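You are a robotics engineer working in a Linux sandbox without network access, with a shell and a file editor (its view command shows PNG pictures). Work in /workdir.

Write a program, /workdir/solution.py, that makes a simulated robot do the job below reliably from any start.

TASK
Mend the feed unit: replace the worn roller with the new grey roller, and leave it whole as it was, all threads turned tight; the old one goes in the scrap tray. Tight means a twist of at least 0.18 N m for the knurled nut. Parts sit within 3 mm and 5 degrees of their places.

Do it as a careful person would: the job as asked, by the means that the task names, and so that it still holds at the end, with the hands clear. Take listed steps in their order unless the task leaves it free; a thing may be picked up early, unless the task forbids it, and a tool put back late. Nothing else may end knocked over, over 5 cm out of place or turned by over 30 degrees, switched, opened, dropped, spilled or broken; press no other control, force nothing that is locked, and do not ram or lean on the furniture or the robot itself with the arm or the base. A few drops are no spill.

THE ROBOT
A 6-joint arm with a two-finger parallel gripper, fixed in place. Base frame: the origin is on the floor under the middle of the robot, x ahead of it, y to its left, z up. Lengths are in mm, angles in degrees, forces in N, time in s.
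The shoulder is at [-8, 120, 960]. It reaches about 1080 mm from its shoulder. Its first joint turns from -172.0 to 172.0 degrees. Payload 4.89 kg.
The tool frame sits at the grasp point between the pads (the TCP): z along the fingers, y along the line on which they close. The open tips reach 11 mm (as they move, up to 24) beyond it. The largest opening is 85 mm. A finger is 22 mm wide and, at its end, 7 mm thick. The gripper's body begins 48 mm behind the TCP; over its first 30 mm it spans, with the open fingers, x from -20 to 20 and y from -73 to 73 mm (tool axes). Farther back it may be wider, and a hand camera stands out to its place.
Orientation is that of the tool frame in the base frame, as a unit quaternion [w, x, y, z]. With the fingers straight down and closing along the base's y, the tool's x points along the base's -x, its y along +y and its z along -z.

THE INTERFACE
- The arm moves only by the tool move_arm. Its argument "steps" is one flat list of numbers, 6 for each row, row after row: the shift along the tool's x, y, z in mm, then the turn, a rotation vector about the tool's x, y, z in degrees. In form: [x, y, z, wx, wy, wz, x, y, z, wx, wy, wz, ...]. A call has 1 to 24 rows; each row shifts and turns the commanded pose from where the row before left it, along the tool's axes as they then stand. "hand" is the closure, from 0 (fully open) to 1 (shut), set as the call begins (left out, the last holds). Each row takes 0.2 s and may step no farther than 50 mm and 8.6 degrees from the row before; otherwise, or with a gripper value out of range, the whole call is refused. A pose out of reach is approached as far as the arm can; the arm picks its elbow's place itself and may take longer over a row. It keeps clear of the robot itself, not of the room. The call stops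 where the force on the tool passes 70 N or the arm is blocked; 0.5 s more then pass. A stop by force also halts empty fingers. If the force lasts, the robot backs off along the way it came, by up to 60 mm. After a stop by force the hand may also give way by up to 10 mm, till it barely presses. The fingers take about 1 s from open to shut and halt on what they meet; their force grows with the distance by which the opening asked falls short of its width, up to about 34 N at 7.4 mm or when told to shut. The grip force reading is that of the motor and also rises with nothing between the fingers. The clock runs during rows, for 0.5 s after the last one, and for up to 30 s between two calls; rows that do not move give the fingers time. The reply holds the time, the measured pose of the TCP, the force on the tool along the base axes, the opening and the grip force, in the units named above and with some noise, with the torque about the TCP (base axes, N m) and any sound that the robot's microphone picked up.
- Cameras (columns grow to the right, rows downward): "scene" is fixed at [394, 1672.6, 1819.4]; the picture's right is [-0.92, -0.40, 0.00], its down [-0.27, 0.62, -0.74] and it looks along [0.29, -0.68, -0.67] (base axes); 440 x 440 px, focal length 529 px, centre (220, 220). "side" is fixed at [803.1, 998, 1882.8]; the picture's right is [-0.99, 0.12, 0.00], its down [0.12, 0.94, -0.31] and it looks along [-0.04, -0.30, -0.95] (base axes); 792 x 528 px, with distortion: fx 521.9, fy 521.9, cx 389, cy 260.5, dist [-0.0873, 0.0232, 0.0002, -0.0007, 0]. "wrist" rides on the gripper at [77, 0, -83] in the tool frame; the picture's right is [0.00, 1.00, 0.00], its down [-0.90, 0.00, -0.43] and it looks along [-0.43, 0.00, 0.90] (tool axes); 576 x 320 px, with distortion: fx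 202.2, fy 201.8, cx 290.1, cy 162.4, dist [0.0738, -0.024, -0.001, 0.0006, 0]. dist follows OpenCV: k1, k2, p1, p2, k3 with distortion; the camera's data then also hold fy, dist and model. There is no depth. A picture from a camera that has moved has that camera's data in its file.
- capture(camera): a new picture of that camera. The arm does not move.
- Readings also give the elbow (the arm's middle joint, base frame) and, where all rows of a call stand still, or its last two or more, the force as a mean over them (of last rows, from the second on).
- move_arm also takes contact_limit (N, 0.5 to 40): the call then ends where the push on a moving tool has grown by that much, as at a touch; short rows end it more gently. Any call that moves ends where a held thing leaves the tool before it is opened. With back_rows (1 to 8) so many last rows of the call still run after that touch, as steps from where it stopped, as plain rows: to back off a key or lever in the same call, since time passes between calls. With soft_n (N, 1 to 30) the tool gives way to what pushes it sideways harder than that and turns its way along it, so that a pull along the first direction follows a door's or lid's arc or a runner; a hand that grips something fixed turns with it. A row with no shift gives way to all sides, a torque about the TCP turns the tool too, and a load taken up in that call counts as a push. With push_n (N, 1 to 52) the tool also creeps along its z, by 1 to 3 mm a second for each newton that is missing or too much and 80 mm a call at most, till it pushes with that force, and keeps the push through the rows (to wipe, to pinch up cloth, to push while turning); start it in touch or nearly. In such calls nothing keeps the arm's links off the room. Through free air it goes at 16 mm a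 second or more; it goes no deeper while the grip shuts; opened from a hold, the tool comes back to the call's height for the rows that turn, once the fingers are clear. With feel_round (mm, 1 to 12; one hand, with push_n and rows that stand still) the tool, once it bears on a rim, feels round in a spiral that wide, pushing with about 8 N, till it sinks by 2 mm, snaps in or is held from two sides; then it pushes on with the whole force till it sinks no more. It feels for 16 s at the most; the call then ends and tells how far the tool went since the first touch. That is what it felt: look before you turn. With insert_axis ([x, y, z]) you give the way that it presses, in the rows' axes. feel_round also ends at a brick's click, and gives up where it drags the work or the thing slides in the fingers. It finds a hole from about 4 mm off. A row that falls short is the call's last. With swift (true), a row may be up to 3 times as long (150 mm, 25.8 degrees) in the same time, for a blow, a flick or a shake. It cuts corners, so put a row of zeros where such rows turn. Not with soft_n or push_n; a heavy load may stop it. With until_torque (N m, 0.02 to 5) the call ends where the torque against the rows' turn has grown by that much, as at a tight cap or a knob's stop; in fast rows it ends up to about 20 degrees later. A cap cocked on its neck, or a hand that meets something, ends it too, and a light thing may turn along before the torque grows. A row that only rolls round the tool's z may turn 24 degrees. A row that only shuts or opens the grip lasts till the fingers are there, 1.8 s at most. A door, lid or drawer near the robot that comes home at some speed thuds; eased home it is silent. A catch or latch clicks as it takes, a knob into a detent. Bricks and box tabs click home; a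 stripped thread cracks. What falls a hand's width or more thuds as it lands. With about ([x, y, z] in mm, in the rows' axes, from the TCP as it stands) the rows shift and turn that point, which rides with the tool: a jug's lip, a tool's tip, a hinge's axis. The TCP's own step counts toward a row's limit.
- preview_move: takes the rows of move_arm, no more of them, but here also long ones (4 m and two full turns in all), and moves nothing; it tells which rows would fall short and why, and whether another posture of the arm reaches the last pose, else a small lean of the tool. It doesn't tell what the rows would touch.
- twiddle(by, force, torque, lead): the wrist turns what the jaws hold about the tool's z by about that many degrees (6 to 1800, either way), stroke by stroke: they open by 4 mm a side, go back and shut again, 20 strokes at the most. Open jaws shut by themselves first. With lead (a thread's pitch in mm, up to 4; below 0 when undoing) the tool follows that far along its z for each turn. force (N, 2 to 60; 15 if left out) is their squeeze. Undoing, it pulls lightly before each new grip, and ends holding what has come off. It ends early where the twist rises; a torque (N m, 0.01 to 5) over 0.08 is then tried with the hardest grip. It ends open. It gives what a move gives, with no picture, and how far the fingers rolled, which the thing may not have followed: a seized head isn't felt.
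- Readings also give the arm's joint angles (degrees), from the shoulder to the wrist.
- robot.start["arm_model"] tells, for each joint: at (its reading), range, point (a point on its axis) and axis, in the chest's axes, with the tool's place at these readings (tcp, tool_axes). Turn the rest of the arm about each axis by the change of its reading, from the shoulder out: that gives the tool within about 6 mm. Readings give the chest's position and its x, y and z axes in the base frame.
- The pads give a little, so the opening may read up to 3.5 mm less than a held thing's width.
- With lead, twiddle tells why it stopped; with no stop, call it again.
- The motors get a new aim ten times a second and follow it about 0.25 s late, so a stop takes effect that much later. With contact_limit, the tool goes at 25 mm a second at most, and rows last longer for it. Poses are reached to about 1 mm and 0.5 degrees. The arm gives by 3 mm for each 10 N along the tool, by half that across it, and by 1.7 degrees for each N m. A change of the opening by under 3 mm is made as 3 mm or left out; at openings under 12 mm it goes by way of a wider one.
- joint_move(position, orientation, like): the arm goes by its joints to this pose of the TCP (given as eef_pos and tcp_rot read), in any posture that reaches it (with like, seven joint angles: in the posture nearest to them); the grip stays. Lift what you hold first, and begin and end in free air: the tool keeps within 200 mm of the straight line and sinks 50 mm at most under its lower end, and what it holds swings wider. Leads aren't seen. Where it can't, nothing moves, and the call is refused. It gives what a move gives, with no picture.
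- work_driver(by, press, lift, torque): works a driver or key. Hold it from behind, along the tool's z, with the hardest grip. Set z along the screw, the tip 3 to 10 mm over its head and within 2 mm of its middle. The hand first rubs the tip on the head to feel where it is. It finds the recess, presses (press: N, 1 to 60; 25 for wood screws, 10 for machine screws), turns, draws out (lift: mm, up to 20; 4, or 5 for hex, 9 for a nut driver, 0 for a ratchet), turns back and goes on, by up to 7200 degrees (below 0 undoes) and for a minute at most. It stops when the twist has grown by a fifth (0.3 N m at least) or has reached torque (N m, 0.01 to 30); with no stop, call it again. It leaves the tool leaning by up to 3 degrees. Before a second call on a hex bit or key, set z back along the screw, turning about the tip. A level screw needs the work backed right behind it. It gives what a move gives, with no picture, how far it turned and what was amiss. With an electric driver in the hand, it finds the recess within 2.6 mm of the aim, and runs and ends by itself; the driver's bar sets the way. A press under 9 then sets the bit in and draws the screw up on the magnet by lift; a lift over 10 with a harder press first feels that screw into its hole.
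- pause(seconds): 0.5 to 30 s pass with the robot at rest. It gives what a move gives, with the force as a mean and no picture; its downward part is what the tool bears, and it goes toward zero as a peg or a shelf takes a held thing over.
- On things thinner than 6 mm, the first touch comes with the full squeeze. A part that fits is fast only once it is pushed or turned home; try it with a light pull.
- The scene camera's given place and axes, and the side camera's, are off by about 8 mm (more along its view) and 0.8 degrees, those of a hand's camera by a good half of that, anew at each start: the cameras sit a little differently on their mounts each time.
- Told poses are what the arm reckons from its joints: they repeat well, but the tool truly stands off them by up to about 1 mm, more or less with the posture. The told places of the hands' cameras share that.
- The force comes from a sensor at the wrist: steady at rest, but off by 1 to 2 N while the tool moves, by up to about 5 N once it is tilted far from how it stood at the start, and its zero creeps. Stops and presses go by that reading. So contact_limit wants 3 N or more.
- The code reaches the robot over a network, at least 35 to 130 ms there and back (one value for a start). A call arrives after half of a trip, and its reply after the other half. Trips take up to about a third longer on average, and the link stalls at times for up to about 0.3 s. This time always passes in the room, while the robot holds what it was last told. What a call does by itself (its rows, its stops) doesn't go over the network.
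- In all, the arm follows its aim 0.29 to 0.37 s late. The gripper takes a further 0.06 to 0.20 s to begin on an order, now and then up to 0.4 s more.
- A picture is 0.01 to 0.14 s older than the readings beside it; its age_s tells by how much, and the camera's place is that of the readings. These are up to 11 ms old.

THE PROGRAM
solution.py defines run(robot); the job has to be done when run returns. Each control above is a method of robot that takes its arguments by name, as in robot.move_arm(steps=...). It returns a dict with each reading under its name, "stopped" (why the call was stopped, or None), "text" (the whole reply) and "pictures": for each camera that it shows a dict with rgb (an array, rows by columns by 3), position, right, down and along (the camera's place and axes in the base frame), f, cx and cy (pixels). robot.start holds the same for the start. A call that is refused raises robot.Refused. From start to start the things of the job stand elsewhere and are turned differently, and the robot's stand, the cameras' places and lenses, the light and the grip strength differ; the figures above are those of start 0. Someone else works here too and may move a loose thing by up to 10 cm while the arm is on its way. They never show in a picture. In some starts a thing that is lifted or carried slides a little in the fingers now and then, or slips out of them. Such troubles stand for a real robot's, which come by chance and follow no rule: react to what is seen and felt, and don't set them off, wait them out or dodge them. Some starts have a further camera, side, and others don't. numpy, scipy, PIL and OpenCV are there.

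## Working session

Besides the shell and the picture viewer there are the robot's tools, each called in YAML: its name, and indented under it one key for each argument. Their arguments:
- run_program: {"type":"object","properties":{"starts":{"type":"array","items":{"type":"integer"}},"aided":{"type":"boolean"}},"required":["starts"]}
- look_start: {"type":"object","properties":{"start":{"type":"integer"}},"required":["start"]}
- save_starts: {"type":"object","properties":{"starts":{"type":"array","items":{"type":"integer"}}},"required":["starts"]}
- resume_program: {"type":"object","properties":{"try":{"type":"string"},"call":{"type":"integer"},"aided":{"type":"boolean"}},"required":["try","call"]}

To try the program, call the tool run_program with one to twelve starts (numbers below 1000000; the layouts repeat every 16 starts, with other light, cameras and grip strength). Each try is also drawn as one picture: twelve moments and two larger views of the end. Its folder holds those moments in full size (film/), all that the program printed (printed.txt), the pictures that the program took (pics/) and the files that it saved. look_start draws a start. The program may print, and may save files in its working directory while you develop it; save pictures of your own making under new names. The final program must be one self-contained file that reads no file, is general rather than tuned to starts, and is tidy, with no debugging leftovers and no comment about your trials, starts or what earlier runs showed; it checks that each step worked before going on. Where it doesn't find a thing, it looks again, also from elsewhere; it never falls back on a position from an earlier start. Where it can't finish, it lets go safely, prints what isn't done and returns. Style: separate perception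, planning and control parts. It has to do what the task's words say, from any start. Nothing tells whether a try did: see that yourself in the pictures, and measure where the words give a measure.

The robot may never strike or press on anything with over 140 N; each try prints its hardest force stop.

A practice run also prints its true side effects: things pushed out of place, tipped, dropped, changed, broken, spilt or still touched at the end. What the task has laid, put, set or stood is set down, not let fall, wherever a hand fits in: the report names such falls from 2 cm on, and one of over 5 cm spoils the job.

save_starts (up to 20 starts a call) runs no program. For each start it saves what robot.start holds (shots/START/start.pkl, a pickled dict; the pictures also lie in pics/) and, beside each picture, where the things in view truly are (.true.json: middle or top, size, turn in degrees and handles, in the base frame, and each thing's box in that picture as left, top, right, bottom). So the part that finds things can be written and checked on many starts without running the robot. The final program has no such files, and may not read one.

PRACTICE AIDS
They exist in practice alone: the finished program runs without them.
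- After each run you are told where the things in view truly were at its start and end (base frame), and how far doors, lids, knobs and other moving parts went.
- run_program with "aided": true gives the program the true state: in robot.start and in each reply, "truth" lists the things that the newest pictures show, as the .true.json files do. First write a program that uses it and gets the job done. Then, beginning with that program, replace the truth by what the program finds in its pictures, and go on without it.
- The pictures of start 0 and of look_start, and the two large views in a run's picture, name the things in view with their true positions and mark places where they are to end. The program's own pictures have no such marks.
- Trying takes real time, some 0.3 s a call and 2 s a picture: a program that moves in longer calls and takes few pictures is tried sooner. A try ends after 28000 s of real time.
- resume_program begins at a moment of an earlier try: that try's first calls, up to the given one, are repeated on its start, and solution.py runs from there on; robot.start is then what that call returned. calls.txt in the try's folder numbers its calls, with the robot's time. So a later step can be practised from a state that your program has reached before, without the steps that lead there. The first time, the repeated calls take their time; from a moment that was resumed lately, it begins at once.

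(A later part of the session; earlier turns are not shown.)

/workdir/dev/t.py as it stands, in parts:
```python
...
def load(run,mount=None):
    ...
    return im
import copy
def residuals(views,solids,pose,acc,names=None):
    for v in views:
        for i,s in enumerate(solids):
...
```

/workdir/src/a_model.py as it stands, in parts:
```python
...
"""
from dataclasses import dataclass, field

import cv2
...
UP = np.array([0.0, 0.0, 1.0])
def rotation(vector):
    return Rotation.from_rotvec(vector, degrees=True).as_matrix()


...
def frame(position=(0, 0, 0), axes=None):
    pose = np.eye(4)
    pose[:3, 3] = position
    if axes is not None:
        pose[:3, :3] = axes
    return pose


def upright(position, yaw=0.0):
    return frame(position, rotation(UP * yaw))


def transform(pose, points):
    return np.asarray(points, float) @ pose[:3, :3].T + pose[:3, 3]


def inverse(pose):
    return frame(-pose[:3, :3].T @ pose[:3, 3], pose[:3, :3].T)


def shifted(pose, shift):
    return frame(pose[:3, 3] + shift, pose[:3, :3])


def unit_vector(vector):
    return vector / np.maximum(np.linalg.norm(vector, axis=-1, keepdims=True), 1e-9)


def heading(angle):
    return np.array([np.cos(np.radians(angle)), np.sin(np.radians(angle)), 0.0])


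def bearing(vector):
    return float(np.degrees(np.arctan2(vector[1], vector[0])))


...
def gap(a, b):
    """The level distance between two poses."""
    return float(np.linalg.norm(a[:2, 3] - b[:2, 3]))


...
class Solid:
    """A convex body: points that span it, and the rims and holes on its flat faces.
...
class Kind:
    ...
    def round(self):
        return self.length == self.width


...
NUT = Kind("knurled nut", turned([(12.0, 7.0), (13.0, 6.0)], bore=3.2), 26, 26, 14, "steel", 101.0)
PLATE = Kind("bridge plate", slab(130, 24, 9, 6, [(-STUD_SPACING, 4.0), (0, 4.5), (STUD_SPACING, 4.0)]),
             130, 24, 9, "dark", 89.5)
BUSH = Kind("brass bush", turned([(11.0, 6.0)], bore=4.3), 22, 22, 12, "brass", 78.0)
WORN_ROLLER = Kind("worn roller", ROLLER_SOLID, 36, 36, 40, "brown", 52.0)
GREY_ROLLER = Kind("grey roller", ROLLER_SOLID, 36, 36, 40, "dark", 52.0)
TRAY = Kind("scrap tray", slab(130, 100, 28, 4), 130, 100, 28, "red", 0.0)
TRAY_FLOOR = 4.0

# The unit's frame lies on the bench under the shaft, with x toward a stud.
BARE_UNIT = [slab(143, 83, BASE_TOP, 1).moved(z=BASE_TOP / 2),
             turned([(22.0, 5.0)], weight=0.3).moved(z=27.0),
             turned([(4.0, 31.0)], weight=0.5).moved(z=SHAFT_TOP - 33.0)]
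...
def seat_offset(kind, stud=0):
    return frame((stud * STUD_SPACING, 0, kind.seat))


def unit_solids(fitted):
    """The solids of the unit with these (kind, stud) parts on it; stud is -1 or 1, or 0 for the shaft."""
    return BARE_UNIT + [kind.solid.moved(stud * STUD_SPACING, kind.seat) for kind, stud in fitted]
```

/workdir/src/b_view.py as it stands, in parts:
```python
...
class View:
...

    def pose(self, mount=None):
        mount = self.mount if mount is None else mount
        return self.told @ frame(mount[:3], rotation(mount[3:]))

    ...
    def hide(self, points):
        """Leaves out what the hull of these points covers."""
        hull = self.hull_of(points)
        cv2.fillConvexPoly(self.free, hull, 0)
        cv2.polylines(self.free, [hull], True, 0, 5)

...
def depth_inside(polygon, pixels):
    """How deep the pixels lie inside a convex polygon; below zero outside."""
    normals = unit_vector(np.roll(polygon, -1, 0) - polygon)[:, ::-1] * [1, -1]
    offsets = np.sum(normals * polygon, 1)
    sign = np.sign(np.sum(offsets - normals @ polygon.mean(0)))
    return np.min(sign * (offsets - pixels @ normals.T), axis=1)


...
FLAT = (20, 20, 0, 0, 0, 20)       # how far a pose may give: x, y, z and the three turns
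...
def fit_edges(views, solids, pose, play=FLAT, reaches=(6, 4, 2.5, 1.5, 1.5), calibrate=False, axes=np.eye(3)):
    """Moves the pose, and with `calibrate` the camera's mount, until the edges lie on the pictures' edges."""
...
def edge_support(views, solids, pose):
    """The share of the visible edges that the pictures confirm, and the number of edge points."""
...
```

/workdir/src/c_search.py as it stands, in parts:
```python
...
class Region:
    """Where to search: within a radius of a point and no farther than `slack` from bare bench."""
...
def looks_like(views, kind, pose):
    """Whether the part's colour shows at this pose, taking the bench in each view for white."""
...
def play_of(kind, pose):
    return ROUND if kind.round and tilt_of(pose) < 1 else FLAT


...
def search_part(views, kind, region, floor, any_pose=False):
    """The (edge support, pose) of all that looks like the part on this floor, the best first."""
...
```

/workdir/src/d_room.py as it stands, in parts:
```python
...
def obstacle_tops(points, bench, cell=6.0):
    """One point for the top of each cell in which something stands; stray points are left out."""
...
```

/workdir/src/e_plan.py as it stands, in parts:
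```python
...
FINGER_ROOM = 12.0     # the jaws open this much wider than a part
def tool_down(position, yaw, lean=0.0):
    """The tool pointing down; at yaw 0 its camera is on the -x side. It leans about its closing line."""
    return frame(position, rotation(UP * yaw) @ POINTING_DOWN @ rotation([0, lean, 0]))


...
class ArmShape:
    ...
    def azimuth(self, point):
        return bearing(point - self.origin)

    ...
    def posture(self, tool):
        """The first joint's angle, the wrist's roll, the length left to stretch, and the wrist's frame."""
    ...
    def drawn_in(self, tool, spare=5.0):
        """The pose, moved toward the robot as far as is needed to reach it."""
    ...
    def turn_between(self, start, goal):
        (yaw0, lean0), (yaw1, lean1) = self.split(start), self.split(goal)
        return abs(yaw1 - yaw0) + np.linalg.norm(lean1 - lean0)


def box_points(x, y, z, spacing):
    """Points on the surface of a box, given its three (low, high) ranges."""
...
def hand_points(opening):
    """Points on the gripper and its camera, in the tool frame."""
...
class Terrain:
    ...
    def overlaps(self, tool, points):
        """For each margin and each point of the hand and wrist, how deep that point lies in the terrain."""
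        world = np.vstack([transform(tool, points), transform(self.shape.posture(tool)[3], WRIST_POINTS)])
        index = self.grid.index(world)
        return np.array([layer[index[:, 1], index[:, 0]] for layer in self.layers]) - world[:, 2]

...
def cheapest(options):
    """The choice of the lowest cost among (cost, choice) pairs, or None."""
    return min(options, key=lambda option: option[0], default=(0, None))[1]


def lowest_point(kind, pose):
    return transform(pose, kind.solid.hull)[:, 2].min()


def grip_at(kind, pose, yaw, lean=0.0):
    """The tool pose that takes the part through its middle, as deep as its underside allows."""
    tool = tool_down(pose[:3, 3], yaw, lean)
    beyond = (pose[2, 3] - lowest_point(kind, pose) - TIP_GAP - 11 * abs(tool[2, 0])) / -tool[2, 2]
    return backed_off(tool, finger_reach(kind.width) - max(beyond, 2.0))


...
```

```bash
cd /workdir; grep -v '^  \|^#' runs/006_start0/printed.txt | sed 's/rot \[[^]]*\]//' | cut -c1-150 | sed -n 5,48p; grep -A1 'TOL' runs/008_start0/printed.txt | sed 's/rot \[[^]]*\]//' | cut -c1-220; tail -22 runs/008_start0/printed.txt | sed 's/rot \[[^]]*\]//' | cut -c1-200
```

```text
roll -180 t 12.4 pos [614.4, 484.1, 899.8]  F [-0.4, -0.3, -0.2] M [-0.01, -0.12, -0.02] open 25.5 33.6 stop None []
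roll 180 t 15.5 pos [614.8, 484.3, 899.8]  F [-0.8, -0.2, -0.1] M [0.02, -0.11, 0.0] open 34.5 0.1 stop None []
real 17.94920563697815
roll -180 t 18.9 pos [614.4, 483.9, 900.5]  F [-4.1, -2.2, 0.1] M [0.05, -0.06, -0.01] open 25.3 28.0 stop None []
roll 180 t 22.1 pos [614.9, 484.1, 900.8]  F [-0.6, -0.6, 0.4] M [0.05, -0.1, 0.02] open 34.5 0.1 stop None []
real 27.29818058013916
roll -180 t 25.7 pos [614.5, 484.0, 901.1]  F [-4.5, -1.2, 0.8] M [-0.05, -0.14, -0.02] open 25.3 27.3 stop None []
roll 180 t 28.6 pos [614.4, 484.0, 900.9]  F [-0.4, -0.1, -0.2] M [0.0, -0.04, 0.01] open 34.5 0.1 stop None []
roll -180 t 32.0 pos [614.8, 484.1, 901.6]  F [-1.1, 0.1, 0.1] M [0.08, -0.13, -0.02] open 25.3 33.4 stop None []
roll 180 t 35.1 pos [614.7, 484.0, 902.2]  F [-0.2, -0.8, -1.2] M [0.11, -0.03, -0.01] open 34.5 0.0 stop None []
roll -180 t 38.6 pos [614.5, 484.0, 902.9]  F [-1.4, -0.5, 0.5] M [0.04, -0.21, -0.03] open 25.3 27.5 stop None []
roll 180 t 41.6 pos [615.3, 484.4, 902.7]  F [-0.9, -0.2, -0.7] M [0.01, -0.1, -0.02] open 34.5 0.1 stop None []
roll -180 t 45.1 pos [613.8, 483.9, 903.3]  F [-4.2, -1.6, 0.3] M [0.02, -0.17, -0.03] open 25.3 33.3 stop None []
roll 180 t 48.2 pos [614.8, 484.2, 903.7]  F [-0.8, -0.1, 0.3] M [0.0, -0.09, 0.0] open 34.5 0.0 stop None []
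real 62.41054630279541
roll -180 t 51.8 pos [614.4, 484.0, 904.4]  F [-3.9, -1.8, 0.7] M [0.05, -0.08, -0.01] open 25.3 26.9 stop None []
roll 180 t 55.0 pos [615.2, 484.2, 904.4]  F [-0.9, 0.1, -0.1] M [-0.03, -0.13, 0.01] open 34.5 0.0 stop None []
roll -180 t 58.3 pos [614.0, 483.8, 905.1]  F [-4.0, -1.5, -0.4] M [0.01, -0.15, -0.03] open 25.3 33.2 stop None []
roll 180 t 61.4 pos [614.9, 484.3, 905.1]  F [-0.6, -0.3, -0.2] M [0.02, -0.08, 0.01] open 34.5 0.1 stop None []
roll -180 t 64.8 pos [614.2, 484.1, 905.6]  F [-4.1, -0.9, 0.1] M [-0.02, -0.15, -0.03] open 25.3 27.2 stop None []
roll 180 t 67.8 pos [614.9, 484.2, 906.0]  F [-0.5, -0.2, -0.7] M [0.01, -0.06, 0.02] open 34.5 0.2 stop None []
roll -180 t 71.1 pos [614.3, 484.1, 906.6]  F [-3.6, -1.9, 0.4] M [0.02, -0.05, -0.03] open 25.3 26.6 stop None []
roll 180 t 74.0 pos [615.1, 484.1, 906.7]  F [-1.2, -0.6, 0.0] M [0.06, -0.17, 0.01] open 34.5 0.0 stop None []
roll -180 t 77.4 pos [614.2, 483.9, 907.2]  F [-4.1, -1.4, 1.1] M [-0.04, -0.06, -0.02] open 25.3 33.9 stop None []
roll 180 t 80.4 pos [615.1, 484.2, 907.4]  F [-0.6, 0.4, -0.2] M [-0.07, -0.08, -0.03] open 34.5 0.0 stop None []
roll -180 t 83.7 pos [614.2, 484.0, 908.1]  F [-4.2, -1.6, 0.9] M [0.0, -0.1, -0.04] open 25.3 27.8 stop None []
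go [615.  484.  910.6] t 85.1 pos [614.1, 484.0, 908.1]  F [-1.7, -0.2, 0.4] M [-0.03, -0.06, 0.02] open 25.3 27.3 stop stopped in row 4: the force on
real 114.71920084953308
roll 180 t 88.3 pos [615.0, 484.2, 908.4]  F [-0.3, -0.2, -0.5] M [0.0, -0.03, 0.01] open 34.5 0.0 stop None []
roll -180 t 91.8 pos [614.6, 484.3, 909.3]  F [-1.4, -0.7, -0.2] M [0.08, -0.19, 0.0] open 25.3 33.1 stop None []
go [614.1 484.  913.6] t 93.6 pos [614.7, 484.2, 913.4]  F [-1.1, -0.3, -0.7] M [0.02, -0.17, -0.02] open 25.3 33.6 stop None []
real 125.9279797077179
go [615. 484. 930.] t 94.5 pos [616.2, 483.9, 930.7]  F [-1.2, -0.3, -0.9] M [0.03, -0.17, -0.03] open 25.3 32.7 stop None []
go [680. 380. 930.] t 98.5 pos [680.9, 379.2, 930.7]  F [-1.1, 0.4, 0.2] M [-0.08, -0.16, 0.0] open 25.3 32.9 stop None []
go [680.  380.  813.6] t 99.8 pos [681.3, 379.6, 814.8]  F [-1.0, -0.6, 0.2] M [0.08, -0.13, -0.01] open 25.3 33.5 stop None []
real 132.3306028842926
go [680.  380.  801.6] t 101.6 pos [681.3, 379.7, 808.6]  F [-0.2, 0.4, 0.8] M [-0.05, -0.07, 0.02] open 25.3 33.7 stop stopped in row 6: the force on
hand t 102.7 pos [681.3, 379.7, 808.5]  F [-0.4, 0.2, 0.5] M [-0.02, -0.05, 0.02] open 38.4 0.1 stop None []
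go [680.  380.  835.6] t 103.6 pos [679.7, 380.3, 835.1]  F [-0.7, -0.2, -0.8] M [-0.01, -0.09, -0.02] open 38.4 0.2 stop None []
real 136.0820426940918
go [680. 380. 930.] t 105.1 pos [679.6, 380.0, 930.4]  F [-1.0, 0.0, -0.2] M [-0.03, -0.12, 0.01] open 38.4 0.0 stop None []
go [547.  562.8 930. ] t 107.2 pos [546.8, 563.1, 929.3]  F [-0.3, -0.1, 0.2] M [0.02, -0.04, 0.0] open 35.2 0.0 stop None []
go [547.  562.8 899.6] t 108.2 pos [546.9, 563.0, 899.0]  F [-1.3, -0.4, 0.2] M [0.05, -0.16, 0.01] open 35.2 0.1 stop None []
roll -180 t 114.4 pos [546.3, 562.9, 899.0]  F [-3.3, -0.9, 0.3] M [-0.13, -0.08, 0.0] open 25.5 32.8 stop None []
TOL [0 0 0]
go [614.8 483.9 902. ] t 410.2 pos [614.6, 484.0, 905.0]  F [-1.3, 0.1, 1.1] M [-0.02, -0.16, -0.02] open 25.3 34.0 stop stopped in row 4: the force on the tool changed by as much as was asked; the commanded pose now lie
--
TOL [0.8 0.  0. ]
go [615.6 483.9 902. ] t 413.6 pos [615.0, 484.0, 905.2]  F [-1.3, -0.5, -0.1] M [0.02, -0.14, -0.02] open 25.3 33.7 stop stopped in row 4: the force on the tool changed by as much as was asked; the commanded pose now li
--
TOL [0.  1.4 0. ]
go [614.8 485.3 902. ] t 417.0 pos [614.7, 485.8, 907.2]  F [-0.2, 0.5, -0.2] M [-0.08, -0.08, -0.03] open 25.3 33.9 stop stopped in row 4: the force on the tool changed by as much as was asked; the commanded pose now li
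--
TOL [-2  0  0]
go [612.8 483.9 902. ] t 420.4 pos [613.1, 484.1, 907.2]  F [-0.6, 0.2, 1.1] M [-0.04, -0.12, -0.01] open 25.3 34.1 stop stopped in row 4: the force on the tool changed by as much as was asked; the commanded pose now lie
--
TOL [ 0.  -2.7  0. ]
go [614.8 481.2 902. ] t 423.8 pos [615.0, 481.7, 907.2]  F [-0.1, -0.3, 1.4] M [0.07, -0.05, 0.0] open 25.3 34.0 stop stopped in row 4: the force on the tool changed by as much as was asked; the commanded pose now lies 
roll 2 t 508.0 pos [613.7, 483.7, 897.7]  F [-0.1, 0.4, -0.2] M [-0.06, -0.02, 0.07] open 24.8 33.6 stop None []
roll 2 t 508.9 pos [613.8, 483.7, 897.7]  F [-0.2, 0.6, 0.4] M [-0.1, -0.04, 0.07] open 24.8 33.6 stop None []
roll 2 t 509.8 pos [613.8, 483.7, 897.7]  F [0.2, 1.0, 0.2] M [-0.16, 0.02, 0.08] open 24.8 33.3 stop None []
roll 2 t 510.8 pos [613.8, 483.7, 897.7]  F [0.1, 0.9, 0.3] M [-0.15, 0.02, 0.09] open 24.8 34.1 stop None []
roll 2 t 511.7 pos [613.8, 483.8, 897.7]  F [0.2, 1.2, 0.2] M [-0.17, 0.03, 0.08] open 24.8 33.3 stop None []
roll 2 t 512.6 pos [613.8, 483.8, 897.7]  F [-0.6, 0.1, 0.5] M [-0.03, -0.08, 0.09] open 24.8 33.6 stop None []
roll 2 t 513.6 pos [613.8, 483.8, 897.7]  F [-0.1, -0.1, 0.4] M [0.01, -0.02, 0.09] open 24.8 33.7 stop None []
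roll 2 t 514.5 pos [613.8, 483.8, 897.7]  F [-0.3, -0.1, 0.4] M [-0.01, -0.05, 0.09] open 24.8 33.9 stop None []
roll 2 t 515.4 pos [613.8, 483.8, 897.7]  F [-0.2, 0.1, 0.3] M [0.0, -0.03, 0.09] open 24.8 33.7 stop None []
roll 2 t 516.4 pos [613.8, 483.8, 897.7]  F [0.1, 0.8, 0.9] M [-0.15, 0.04, 0.04] open 24.8 33.7 stop None []
roll 2 t 517.3 pos [613.8, 483.8, 897.7]  F [-0.4, 0.7, 0.2] M [-0.09, -0.07, 0.02] open 24.8 33.8 stop None []
roll 2 t 518.2 pos [613.8, 483.8, 897.7]  F [-0.9, 0.5, 0.5] M [-0.11, -0.15, 0.08] open 24.8 33.6 stop None []
roll 2 t 519.4 pos [613.8, 483.9, 897.7]  F [-0.8, 0.3, 0.1] M [-0.08, -0.14, 0.1] open 24.8 33.8 stop None []
# tight 10
   T [('feed un', [581.0, 523.0, 831.0], -49.0, 0), ('grey ro', [581.0, 523.0, 832.0], 150.0, 0), ('brass b', [581.0, 523.0, 858.0], -61.0, 0), ('bridge ', [580.0, 523.0, 869.0], -50.0, 0), ('knurled'
hand t 520.7 pos [613.8, 483.9, 897.6]  F [-1.2, 0.3, 0.1] M [-0.08, -0.15, 0.0] open 36.1 0.1 stop None []
go [614.8 483.9 930. ] t 521.7 pos [614.5, 484.1, 929.8]  F [-1.1, 0.5, -0.8] M [-0.1, -0.14, 0.0] open 36.1 0.1 stop None []
# tight 11
   T [('feed un', [581.0, 523.0, 831.0], -49.0, 0), ('grey ro', [581.0, 523.0, 832.0], 150.0, 0), ('brass b', [581.0, 523.0, 858.0], -61.0, 0), ('bridge ', [580.0, 523.0, 869.0], -50.0, 0), ('knurled'
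go [580.8 523.3 930. ] t 524.3 pos [580.9, 523.4, 930.3]  F [-0.5, 0.3, 0.1] M [-0.06, -0.07, -0.02] open 36.1 0.0 stop None []
# end 12
   T [('feed un', [581.0, 523.0, 831.0], -49.0, 0), ('grey ro', [581.0, 523.0, 832.0], 150.0, 0), ('brass b', [581.0, 523.0, 858.0], -61.0, 0), ('bridge ', [580.0, 523.0, 869.0], -50.0, 0), ('knurled'
```

```bash
cd /workdir; sed -n '/^def run/,$p' runs/009_start16/solution.py; cat dev/t3.py; cat dev/t1.py; python - <<'E'
import pickle,numpy as np
for s in range(16):
    d=pickle.load(open(f'shots/{s}/start.pkl','rb')); p=d['pictures']['scene']; e=np.array(p['position']); a=np.array(p['along']); q=e+a*(e[2]-850)/-a[2]
    print(s,q.round(),np.degrees(np.arctan2(q[1],q[0]-60)).round(), end=' | ')
print(d.keys()); print(d['arm_model'])
E
```

```text
def run(robot):
    a=Arm(robot); t0=time.time(); print('wall',t0)
    c=robot.start['pictures']['scene']; aim=c['position']+c['along']*(850-c['position'][2])/c['along'][2]
    U=find(robot.start,'feed unit')[0]; uy=U['yaw']; U=np.array(U['centre']); G=np.array(find(robot.start,'grey roller')[0]['centre']); S=np.array(find(robot.start,'scrap')[0]['top'])
    print('aim',aim,az(aim),az(U))
    fast=dict(turn=20,swift=True,step=60)
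    a.go([a.p[0],a.p[1],1180]); a.go(polar(az(aim),620,1180),az(aim),**fast); a.shot('high')
    A=az(U); r0=min(rad(U)-10,760); e=np.array([-np.sin(np.radians(A)),np.cos(np.radians(A)),0])
    for dr,de in ((0,0),(-70,0),(0,70),(50,0),(0,-70),(0,-200)):
        a.go(polar(A,r0+dr,1120)+e*de if dr>0 else clamp(polar(A,r0+dr,1120)+e*de),A,**fast); a.shot('stereo')
    for dy in (-90,70,140):
        a.go(clamp([U[0],U[1],1075]),A+dy,**fast); a.shot('cal')
    a.go(clamp([U[0],U[1],1075]),A+30,hand=H(40),**fast)
    for dy in (30,110):
        a.go(clamp([U[0],U[1],945]),A+dy,**fast); r=a.shot('close')
    def where(r,tag):
        g=find(r,'grey roller'); print('  W',tag,[(x['name'][:6],x['centre'],x['yaw'],x['tilt']) for x in T(r) if x['name'] in('grey roller','feed unit','scrap tray')],a.last['eef_pos'])
        return g[0] if g else None
    g=where(r,'close')
    if g: G=np.array(g['centre'])
    if rad(G)>890: print('far'); return
    for k in range(3):
        a.go(clamp([G[0],G[1],945]),A+90,hand=H(50),**fast); a.go([G[0],G[1],870]); g=where(a.shot('hover'),'hover')
        if not g or g['tilt']>10: return
        if np.linalg.norm(np.array(g['centre'])-G)>3:
            G=np.array(g['centre']); a.go(clamp([a.p[0],a.p[1],945])); continue
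        a.go([G[0],G[1],815]); a.hand(1.); 
        a.go([G[0],G[1],870]); a.go(clamp([G[0],G[1],945])); where(a.shot('lift'),'lift')
        Q=clamp([S[0],S[1],945])
        for q in (Q,clamp([G[0],G[1],945]),Q,clamp([G[0],G[1],945])):
            r=a.go(q)
            if r['stopped']: print(short(r)); break
        g=where(a.shot('carried'),'carried')
        if a.last['opening']<20:
            a.note(robot.pause(seconds=2)); where(a.shot('dropped','side'),'dropped'); a.go(clamp([a.p[0],a.p[1],1000]),hand=0.);  where(a.shot('dropped'),'dropped'); break
        a.go([G[0],G[1],835]); a.go([G[0],G[1],810],step=5,contact_limit=4); a.hand(H(50)); a.go([G[0],G[1],870])
    print('real',time.time()-t0)
exec(open('/workdir/dev/t.py').read())
FULL=BARE_UNIT+[WORN_ROLLER.solid.moved(z=52),BUSH.solid.moved(z=78),PLATE.solid.moved(z=89.5),NUT.solid.moved(-52,101),NUT.solid.moved(52,101)]
ims=[]
def topview(pts,c,half=450,res=1.5):
    n=int(2*half/res); im=np.full((n,n,3),40,np.uint8); pts=pts[np.argsort(pts[:,2])]
    col=cv2.applyColorMap(np.clip((pts[:,2]-770)/300*255,0,255).astype(np.uint8),cv2.COLORMAP_TURBO)[:,0,::-1]
    for p,k in zip(pts,col): cv2.circle(im,(int(n/2-(p[1]-c[1])/res),int(n/2-(p[0]-c[0])/res)),1,tuple(int(x) for x in k),-1)
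    cv2.circle(im,(n//2,n//2),int(100/res),(255,255,255),1); return im
for run in sorted(glob.glob('/workdir/runs/009*')):
    V=load(run.split('/')[-1]); u=truth(V,'feed unit'); P=upright(np.array(u['centre'])*[1,1,0]+[0,0,780],u['yaw'])
    far=[v for v in V if v and v.tag in('stereo','cal')]
    P=fit_edges(far,FULL,P,(20,20,0,0,0,20),(8,6,4,2.5,1.5),True)
    for v in V: v and v.hide_fingers()
    t0=time.time(); S=V[1:7]
    pts=stereo_points(S[0],S[1:5],750,1090); print(len(pts),time.time()-t0)
    ims.append(topview(pts,P[:3,3]))
mont(ims,3,1,'/workdir/dev/v.png')
exec(open('/workdir/dev/t.py').read())
FULL=BARE_UNIT+[WORN_ROLLER.solid.moved(z=52),BUSH.solid.moved(z=78),PLATE.solid.moved(z=89.5),NUT.solid.moved(-52,101),NUT.solid.moved(52,101)]
names=['base','gear','shaft']+['foot','pillar','stud']*2+['roller','bush','plate','nut','nut']; acc={}
for run in sorted(glob.glob('/workdir/runs/009*')):
    V=load(run.split('/')[-1]); u=truth(V,'feed unit'); P=upright(np.array(u['centre'])*[1,1,0]+[0,0,780],u['yaw']); t0=time.time()
    far=[v for v in V if v and v.tag in('stereo','cal')]; near=[v for v in V if v and v.tag in('cal','close')]
    P=fit_edges(far,FULL,P,(20,20,0,0,0,20),(8,6,4,2.5,1.5),True); m1=V[0].mount.copy()
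    for v in V: v and v.hide_fingers()
    P=fit_edges(far[:1]+near,FULL,P,(20,20,0,0,0,20),(4,2.5,1.5,1.5),True)
    print(run[-2:],m1,V[0].mount,P[:3,3]-u['centre'],round(yaw_of(P)-u['yaw'],2),round(time.time()-t0,1))
    residuals(near[-2:],FULL,P,acc,names)
    h=[v for v in V if v and v.tag=='hover'][0]; g=truth([h],'grey roller'); G=fit_edges([h],[ROLLER_SOLID],upright(g['centre']),ROUND); print('   roller',G[:3,3]-g['centre'],edge_support([h],[ROLLER_SOLID],G)); residuals([h],[ROLLER_SOLID],G,acc,['grey'])
show(acc)
0 [816. 695. 850.] 43.0 | 1 [629. 718. 850.] 52.0 | 2 [976. 893. 850.] 44.0 | 3 [717. 693. 850.] 47.0 | 4 [829. 610. 850.] 38.0 | 5 [658. 766. 850.] 52.0 | 6 [669. 746. 850.] 51.0 | 7 [ 934. -226.  850.] -15.0 | 8 [801. 658. 850.] 42.0 | 9 [753. 646. 850.] 43.0 | 10 [794. 685. 850.] 43.0 | 11 [628. 617. 850.] 47.0 | 12 [757. 757. 850.] 47.0 | 13 [584. 710. 850.] 54.0 | 14 [615. 600. 850.] 47.0 | 15 [666. 634. 850.] 46.0 | dict_keys(['stopped', 'text', 'time', 'eef_pos', 'tcp_rot', 'force', 'moment', 'opening', 'grip_force', 'joint angles', 'elbow', 'chest position', 'chest axes', 'pictures', 'arm_model'])
{'at': [28.78, -9.69, 0.0, 109.22, 99.36, 90.05, 28.78], 'range': [[-170.0, 170.0], [-95.0, 112.0], [0.0, 0.0], [2.0, 164.0], [-66.0, 273.0], [-170.0, 170.0], [-175.0, 175.0]], 'point': [[60.0, 0.0, 0.0], [-6.4, 121.0, 0.0], [-6.4, 121.0, 0.0], [-6.1, -28.3, 418.9], [332.8, 157.8, 354.0], [271.6, 269.1, 354.0], [359.1, 317.1, 253.7]], 'axis': [[0.0, 0.0, 1.0], [-0.4815, 0.8765, 0.0], [0.0, 0.0, 0.0], [-0.4815, 0.8765, 0.0], [0.4815, -0.8765, 0.0], [-0.8765, -0.4815, 0.003], [-0.0022, -0.0023, -1.0]], 'slides': [False, False, False, False, False, False, False], 'tcp': [358.7, 316.7, 111.6], 'tool_axes': [[-1.0, -0.0001, 0.0022], [-0.0001, 1.0, -0.0023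], [-0.0022, -0.0023, -1.0]]}
```

```bash
cd /workdir; df -h . | tail -1; ls runs/009_start16/pics | head -8; du -sh runs; cat > src/d_scene.py <<'EOF'


@dataclass(eq=False)
class Part:
    """A part, the stud or shaft that it belongs on, and what is known of it."""
    kind: Kind
    stud: int = 0
    fitted: bool = True
    pose: np.ndarray = None      # where it was last seen, while it is loose
    lost: bool = False
    undone: float = 0.0          # how far a nut stands above its seat
    tight: bool = False


GOOD_SUPPORT = 0.36


def as_screen(solid):
    """The solid as something that only hides others."""
    return Solid(solid.hull, weight=0.0)


def inside(points, body, margin):
    """Which points lie over or under a convex body, or within the margin of it."""
    return depth_inside(cv2.convexHull(body[:, :2].astype(np.float32))[:, 0].astype(float), points[:, :2]) > -margin


def in_fingers(tool, pose):
    """A part's pose in the tool frame, once the fingers have centred and squared it."""
    held = inverse(tool) @ pose
    z = unit_vector(held[:3, 2] * [1, 0, 1])
    y = np.array([0.0, np.copysign(1.0, held[1, 1]), 0.0])
    return frame(held[:3, 3] * [1, 0, 1], np.stack([np.cross(y, z), y, z], 1))


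def track_held(view, kind, held):
    """The held part's pose in the tool frame, after any sliding down or pivoting in the fingers."""
    fits = []
    for slide in np.arange(0, min(kind.height, 20), 3.0):
        pose = fit_edges([view], [kind.solid], shifted(view.tool @ held, -UP * slide), (0, 0, 5, 0, 3, 0),
                         (3, 2, 1.5), axes=rotation(UP * bearing(view.tool[:3, 1]) - UP * 90))
        fits.append((edge_support([view], [kind.solid], pose)[0] - 0.003 * slide, pose))
    support, pose = max(fits, key=lambda fit: fit[0])
    return support, inverse(view.tool) @ pose


class Scene:
    """What is known of the bench and of the things on it."""

    def __init__(self):
        self.worn, self.grey = Part(WORN_ROLLER), Part(GREY_ROLLER, fitted=False)
        self.bush, self.plate, self.nuts = Part(BUSH), Part(PLATE), [Part(NUT, -1), Part(NUT, 1)]
        self.tray = Part(TRAY, fitted=False)
        self.parts = [self.worn, self.grey, self.bush, self.plate, *self.nuts]
        self.unit = self.map = None
        self.room = np.zeros((0, 3))

    @property
    def bench(self):
        return self.unit[2, 3]

    def fitted(self):
        return [(part.kind, part.stud) for part in self.parts if part.fitted]

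    def seat(self, part):
        return self.unit @ seat_offset(part.kind, part.stud)

    def place(self, part):
        return shifted(self.seat(part), UP * part.undone) if part.fitted else part.pose

    def bodies(self, without=None):
        """The hulls of the things whose place is known."""
        bodies = [transform(self.unit, solid.hull) for solid in BARE_UNIT]
        bodies += [transform(self.place(part), part.kind.solid.hull) for part in self.parts
                   if part is not without and not part.lost and self.place(part) is not None]
        if self.tray is not without and self.tray.pose is not None:
            bodies += [transform(self.tray.pose, wall) for wall in TRAY_WALLS]
        return bodies

    def lift_all(self, rise):
        self.unit = shifted(self.unit, UP * rise)
        self.room = self.room + UP * rise
        for part in (self.grey, self.tray):
            part.pose = None if part.pose is None else shifted(part.pose, UP * rise)

    def set_room(self, points):
        """Keeps those tops of the points that belong to none of the known things."""
        tops = obstacle_tops(points, self.bench)
        for body in self.bodies():
            tops = tops[~inside(tops, body, 12)]
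        self.room = tops

    def screened(self, view, part, pose):
        """The view without what the other things hide of a part at this pose."""
        view = view.copy()
        eye, bottom = view.pose()[:3, 3], lowest_point(part.kind, pose)
        for body in self.bodies(without=part):
            nearer = np.linalg.norm(body[:, :2] - eye[:2], axis=1).min() < gap(view.pose(), pose)
            if nearer and body[:, 2].max() > bottom + 5 and part.kind is not TRAY:
                view.hide(body)
        return view

    def track_unit(self, views):
        """Follows the unit by its fixed parts. Returns whether it was seen."""
        solids = BARE_UNIT + [as_screen(solid) for solid in unit_solids(self.fitted())[len(BARE_UNIT):]]
        fits = [fit_edges(views, solids, self.unit, FLAT, reaches) for reaches in ((2.5, 1.5, 1.5), (9, 6, 4, 2.5, 1.5))]
        (support, count), pose = max(((edge_support(views, solids, pose), pose) for pose in fits),
                                     key=lambda fit: fit[0])
        if support > GOOD_SUPPORT and count > 80:
            self.unit = pose
            return True
        return False

    def track(self, views, part):
        """Follows a loose part that has moved little. Returns whether it was seen."""
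        kind, start = part.kind, part.pose
        views = [self.screened(view, part, start) for view in views]
        fits = [fit_edges(views, [kind.solid], start, play_of(kind, start), reaches)
                for reaches in ((2.5, 1.5, 1.5), (9, 6, 4, 2.5, 1.5))]
        (support, count), pose = max(((edge_support(views, [kind.solid], pose), pose) for pose in fits),
                                     key=lambda fit: fit[0])
        if support > GOOD_SUPPORT and count > 25 and looks_like(views, kind, pose):
            part.pose = pose
            return True
        return False

    def candidates(self, views, part, centre, radius):
        """The (edge support, pose) of all that may be this loose part, the best first."""
        slack = 80 if part is self.tray else 35
        found = search_part(views, part.kind, Region(centre, radius, self.map, slack), self.bench,
                            any_pose=part is not self.tray)
        others = [self.place(other) for other in self.parts
                  if other is not part and not other.lost and self.place(other) is not None]
        return [(support, pose) for support, pose in found if support > GOOD_SUPPORT + 0.05
                and (part is self.tray or all(gap(pose, other) > 12 for other in others))]

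    def is_scrapped(self, part):
        if part.fitted or part.lost or part.pose is None:
            return False
        x, y, _ = transform(inverse(self.tray.pose), part.pose[:3, 3])
        return abs(x) < TRAY.length / 2 - 12 and abs(y) < TRAY.width / 2 - 12
EOF
python - <<'E'
import re
p='/workdir/src/a_model.py'; s=open(p).read()
s=s.replace("from dataclasses import dataclass, field\n","import copy\nfrom dataclasses import dataclass, field\n")
s=s.replace("TRAY_FLOOR = 4.0\n","""TRAY_FLOOR = 4.0
TRAY_WALLS = [np.array([(x, y, z) for x in xs for y in ys for z in (-14, 14)]) * [side, side, 1]
              for xs, ys in (((62, 65), (-50, 50)), ((-65, 65), (47, 50))) for side in (1, -1)]
""")
s+='''

def lowest_point(kind, pose):
    return transform(pose, kind.solid.hull)[:, 2].min()
'''
open(p,'w').write(s)
p='/workdir/src/e_plan.py'; s=open(p).read()
s=s.replace('''def lowest_point(kind, pose):
    return transform(pose, kind.solid.hull)[:, 2].min()


''','')
s+='''

def held_points(kind, held):
    """Points on a held part, in the tool frame."""
    ranges = [(-size / 2, size / 2) for size in (kind.length, kind.width, kind.height)]
    return transform(held, kind.solid.hull if kind.round else box_points(*ranges, 6))


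def plan_fitting(terrain, kind, held, seat, now, lift):
    """The tool pose that brings the held part to its seat, from `lift` above."""
    shape, points = terrain.shape, hand_points(kind.width + FINGER_ROOM)
    options = []
    for turn in range(0, 360, 10) if kind.round else (0, 180):
        tool = seat @ upright((0, 0, 0), turn) @ inverse(held)
        if shape.reaches(tool) and shape.reaches(shifted(tool, UP * lift), 3.0):
            cost = terrain.cost(tool, points) + 0.01 * shape.turn_between(now, tool)
            options.append((cost + (side_on(seat, tool) if kind.round else turn), tool))
    return cheapest(options)


def side_on(unit, tool):
    """A cost that is least where the fingers close across the unit, clear of its pillars."""
    return 10 * abs(tool[:3, 1] @ unit[:3, 0])


def plan_outlooks(terrain, target, height, count):
    """Tool poses at this height over a point, turned as many different ways as there is room for."""
    shape, points = terrain.shape, hand_points(85)
    for rise in range(0, 300, 30):
        position = shape.drawn_in(tool_down(target + UP * (height + rise), 0), 10.0)[:3, 3]
        swing = shape.posture(tool_down(position, 0))[0]
        tools = [tool_down(position, swing + turn) for turn in range(-140, 141, 20)]
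        tools = [tool for tool in tools if terrain.overlaps(tool, points)[-1].max() < -10]
        if len(tools) >= 2 * count:
            return [tools[int(index)] for index in np.linspace(0, len(tools) - 1, count)]
    return []


def plan_draw(shape, unit):
    """The shift of the unit toward the robot that brings both its nuts well within reach."""
    inward = -heading(shape.azimuth(unit[:3, 3]))
    for distance in range(0, 46, 3):
        nuts = [shifted(unit @ seat_offset(NUT, stud), inward * distance) for stud in (-1, 1)]
        if all(shape.posture(shifted(grip_at(NUT, nut, 0), UP * 28))[2] >= (8 if distance else 3) for nut in nuts):
            return inward * distance
    return None
'''
open(p,'w').write(s)
p='/workdir/src/b_view.py'; s=open(p).read()
s=s.replace('''    def pose(self, mount=None):''','''    def copy(self):
        twin = copy.copy(self)
        twin.free = self.free.copy()
        return twin

    def pose(self, mount=None):''')
open(p,'w').write(s)
E
```

```text
/dev/vda        252G  1.8G   80G   3% /
000_scene.json
000_scene.png
000_side.json
000_side.png
000_wrist.json
000_wrist.png
003_wrist.json
003_wrist.png
301M	runs
```

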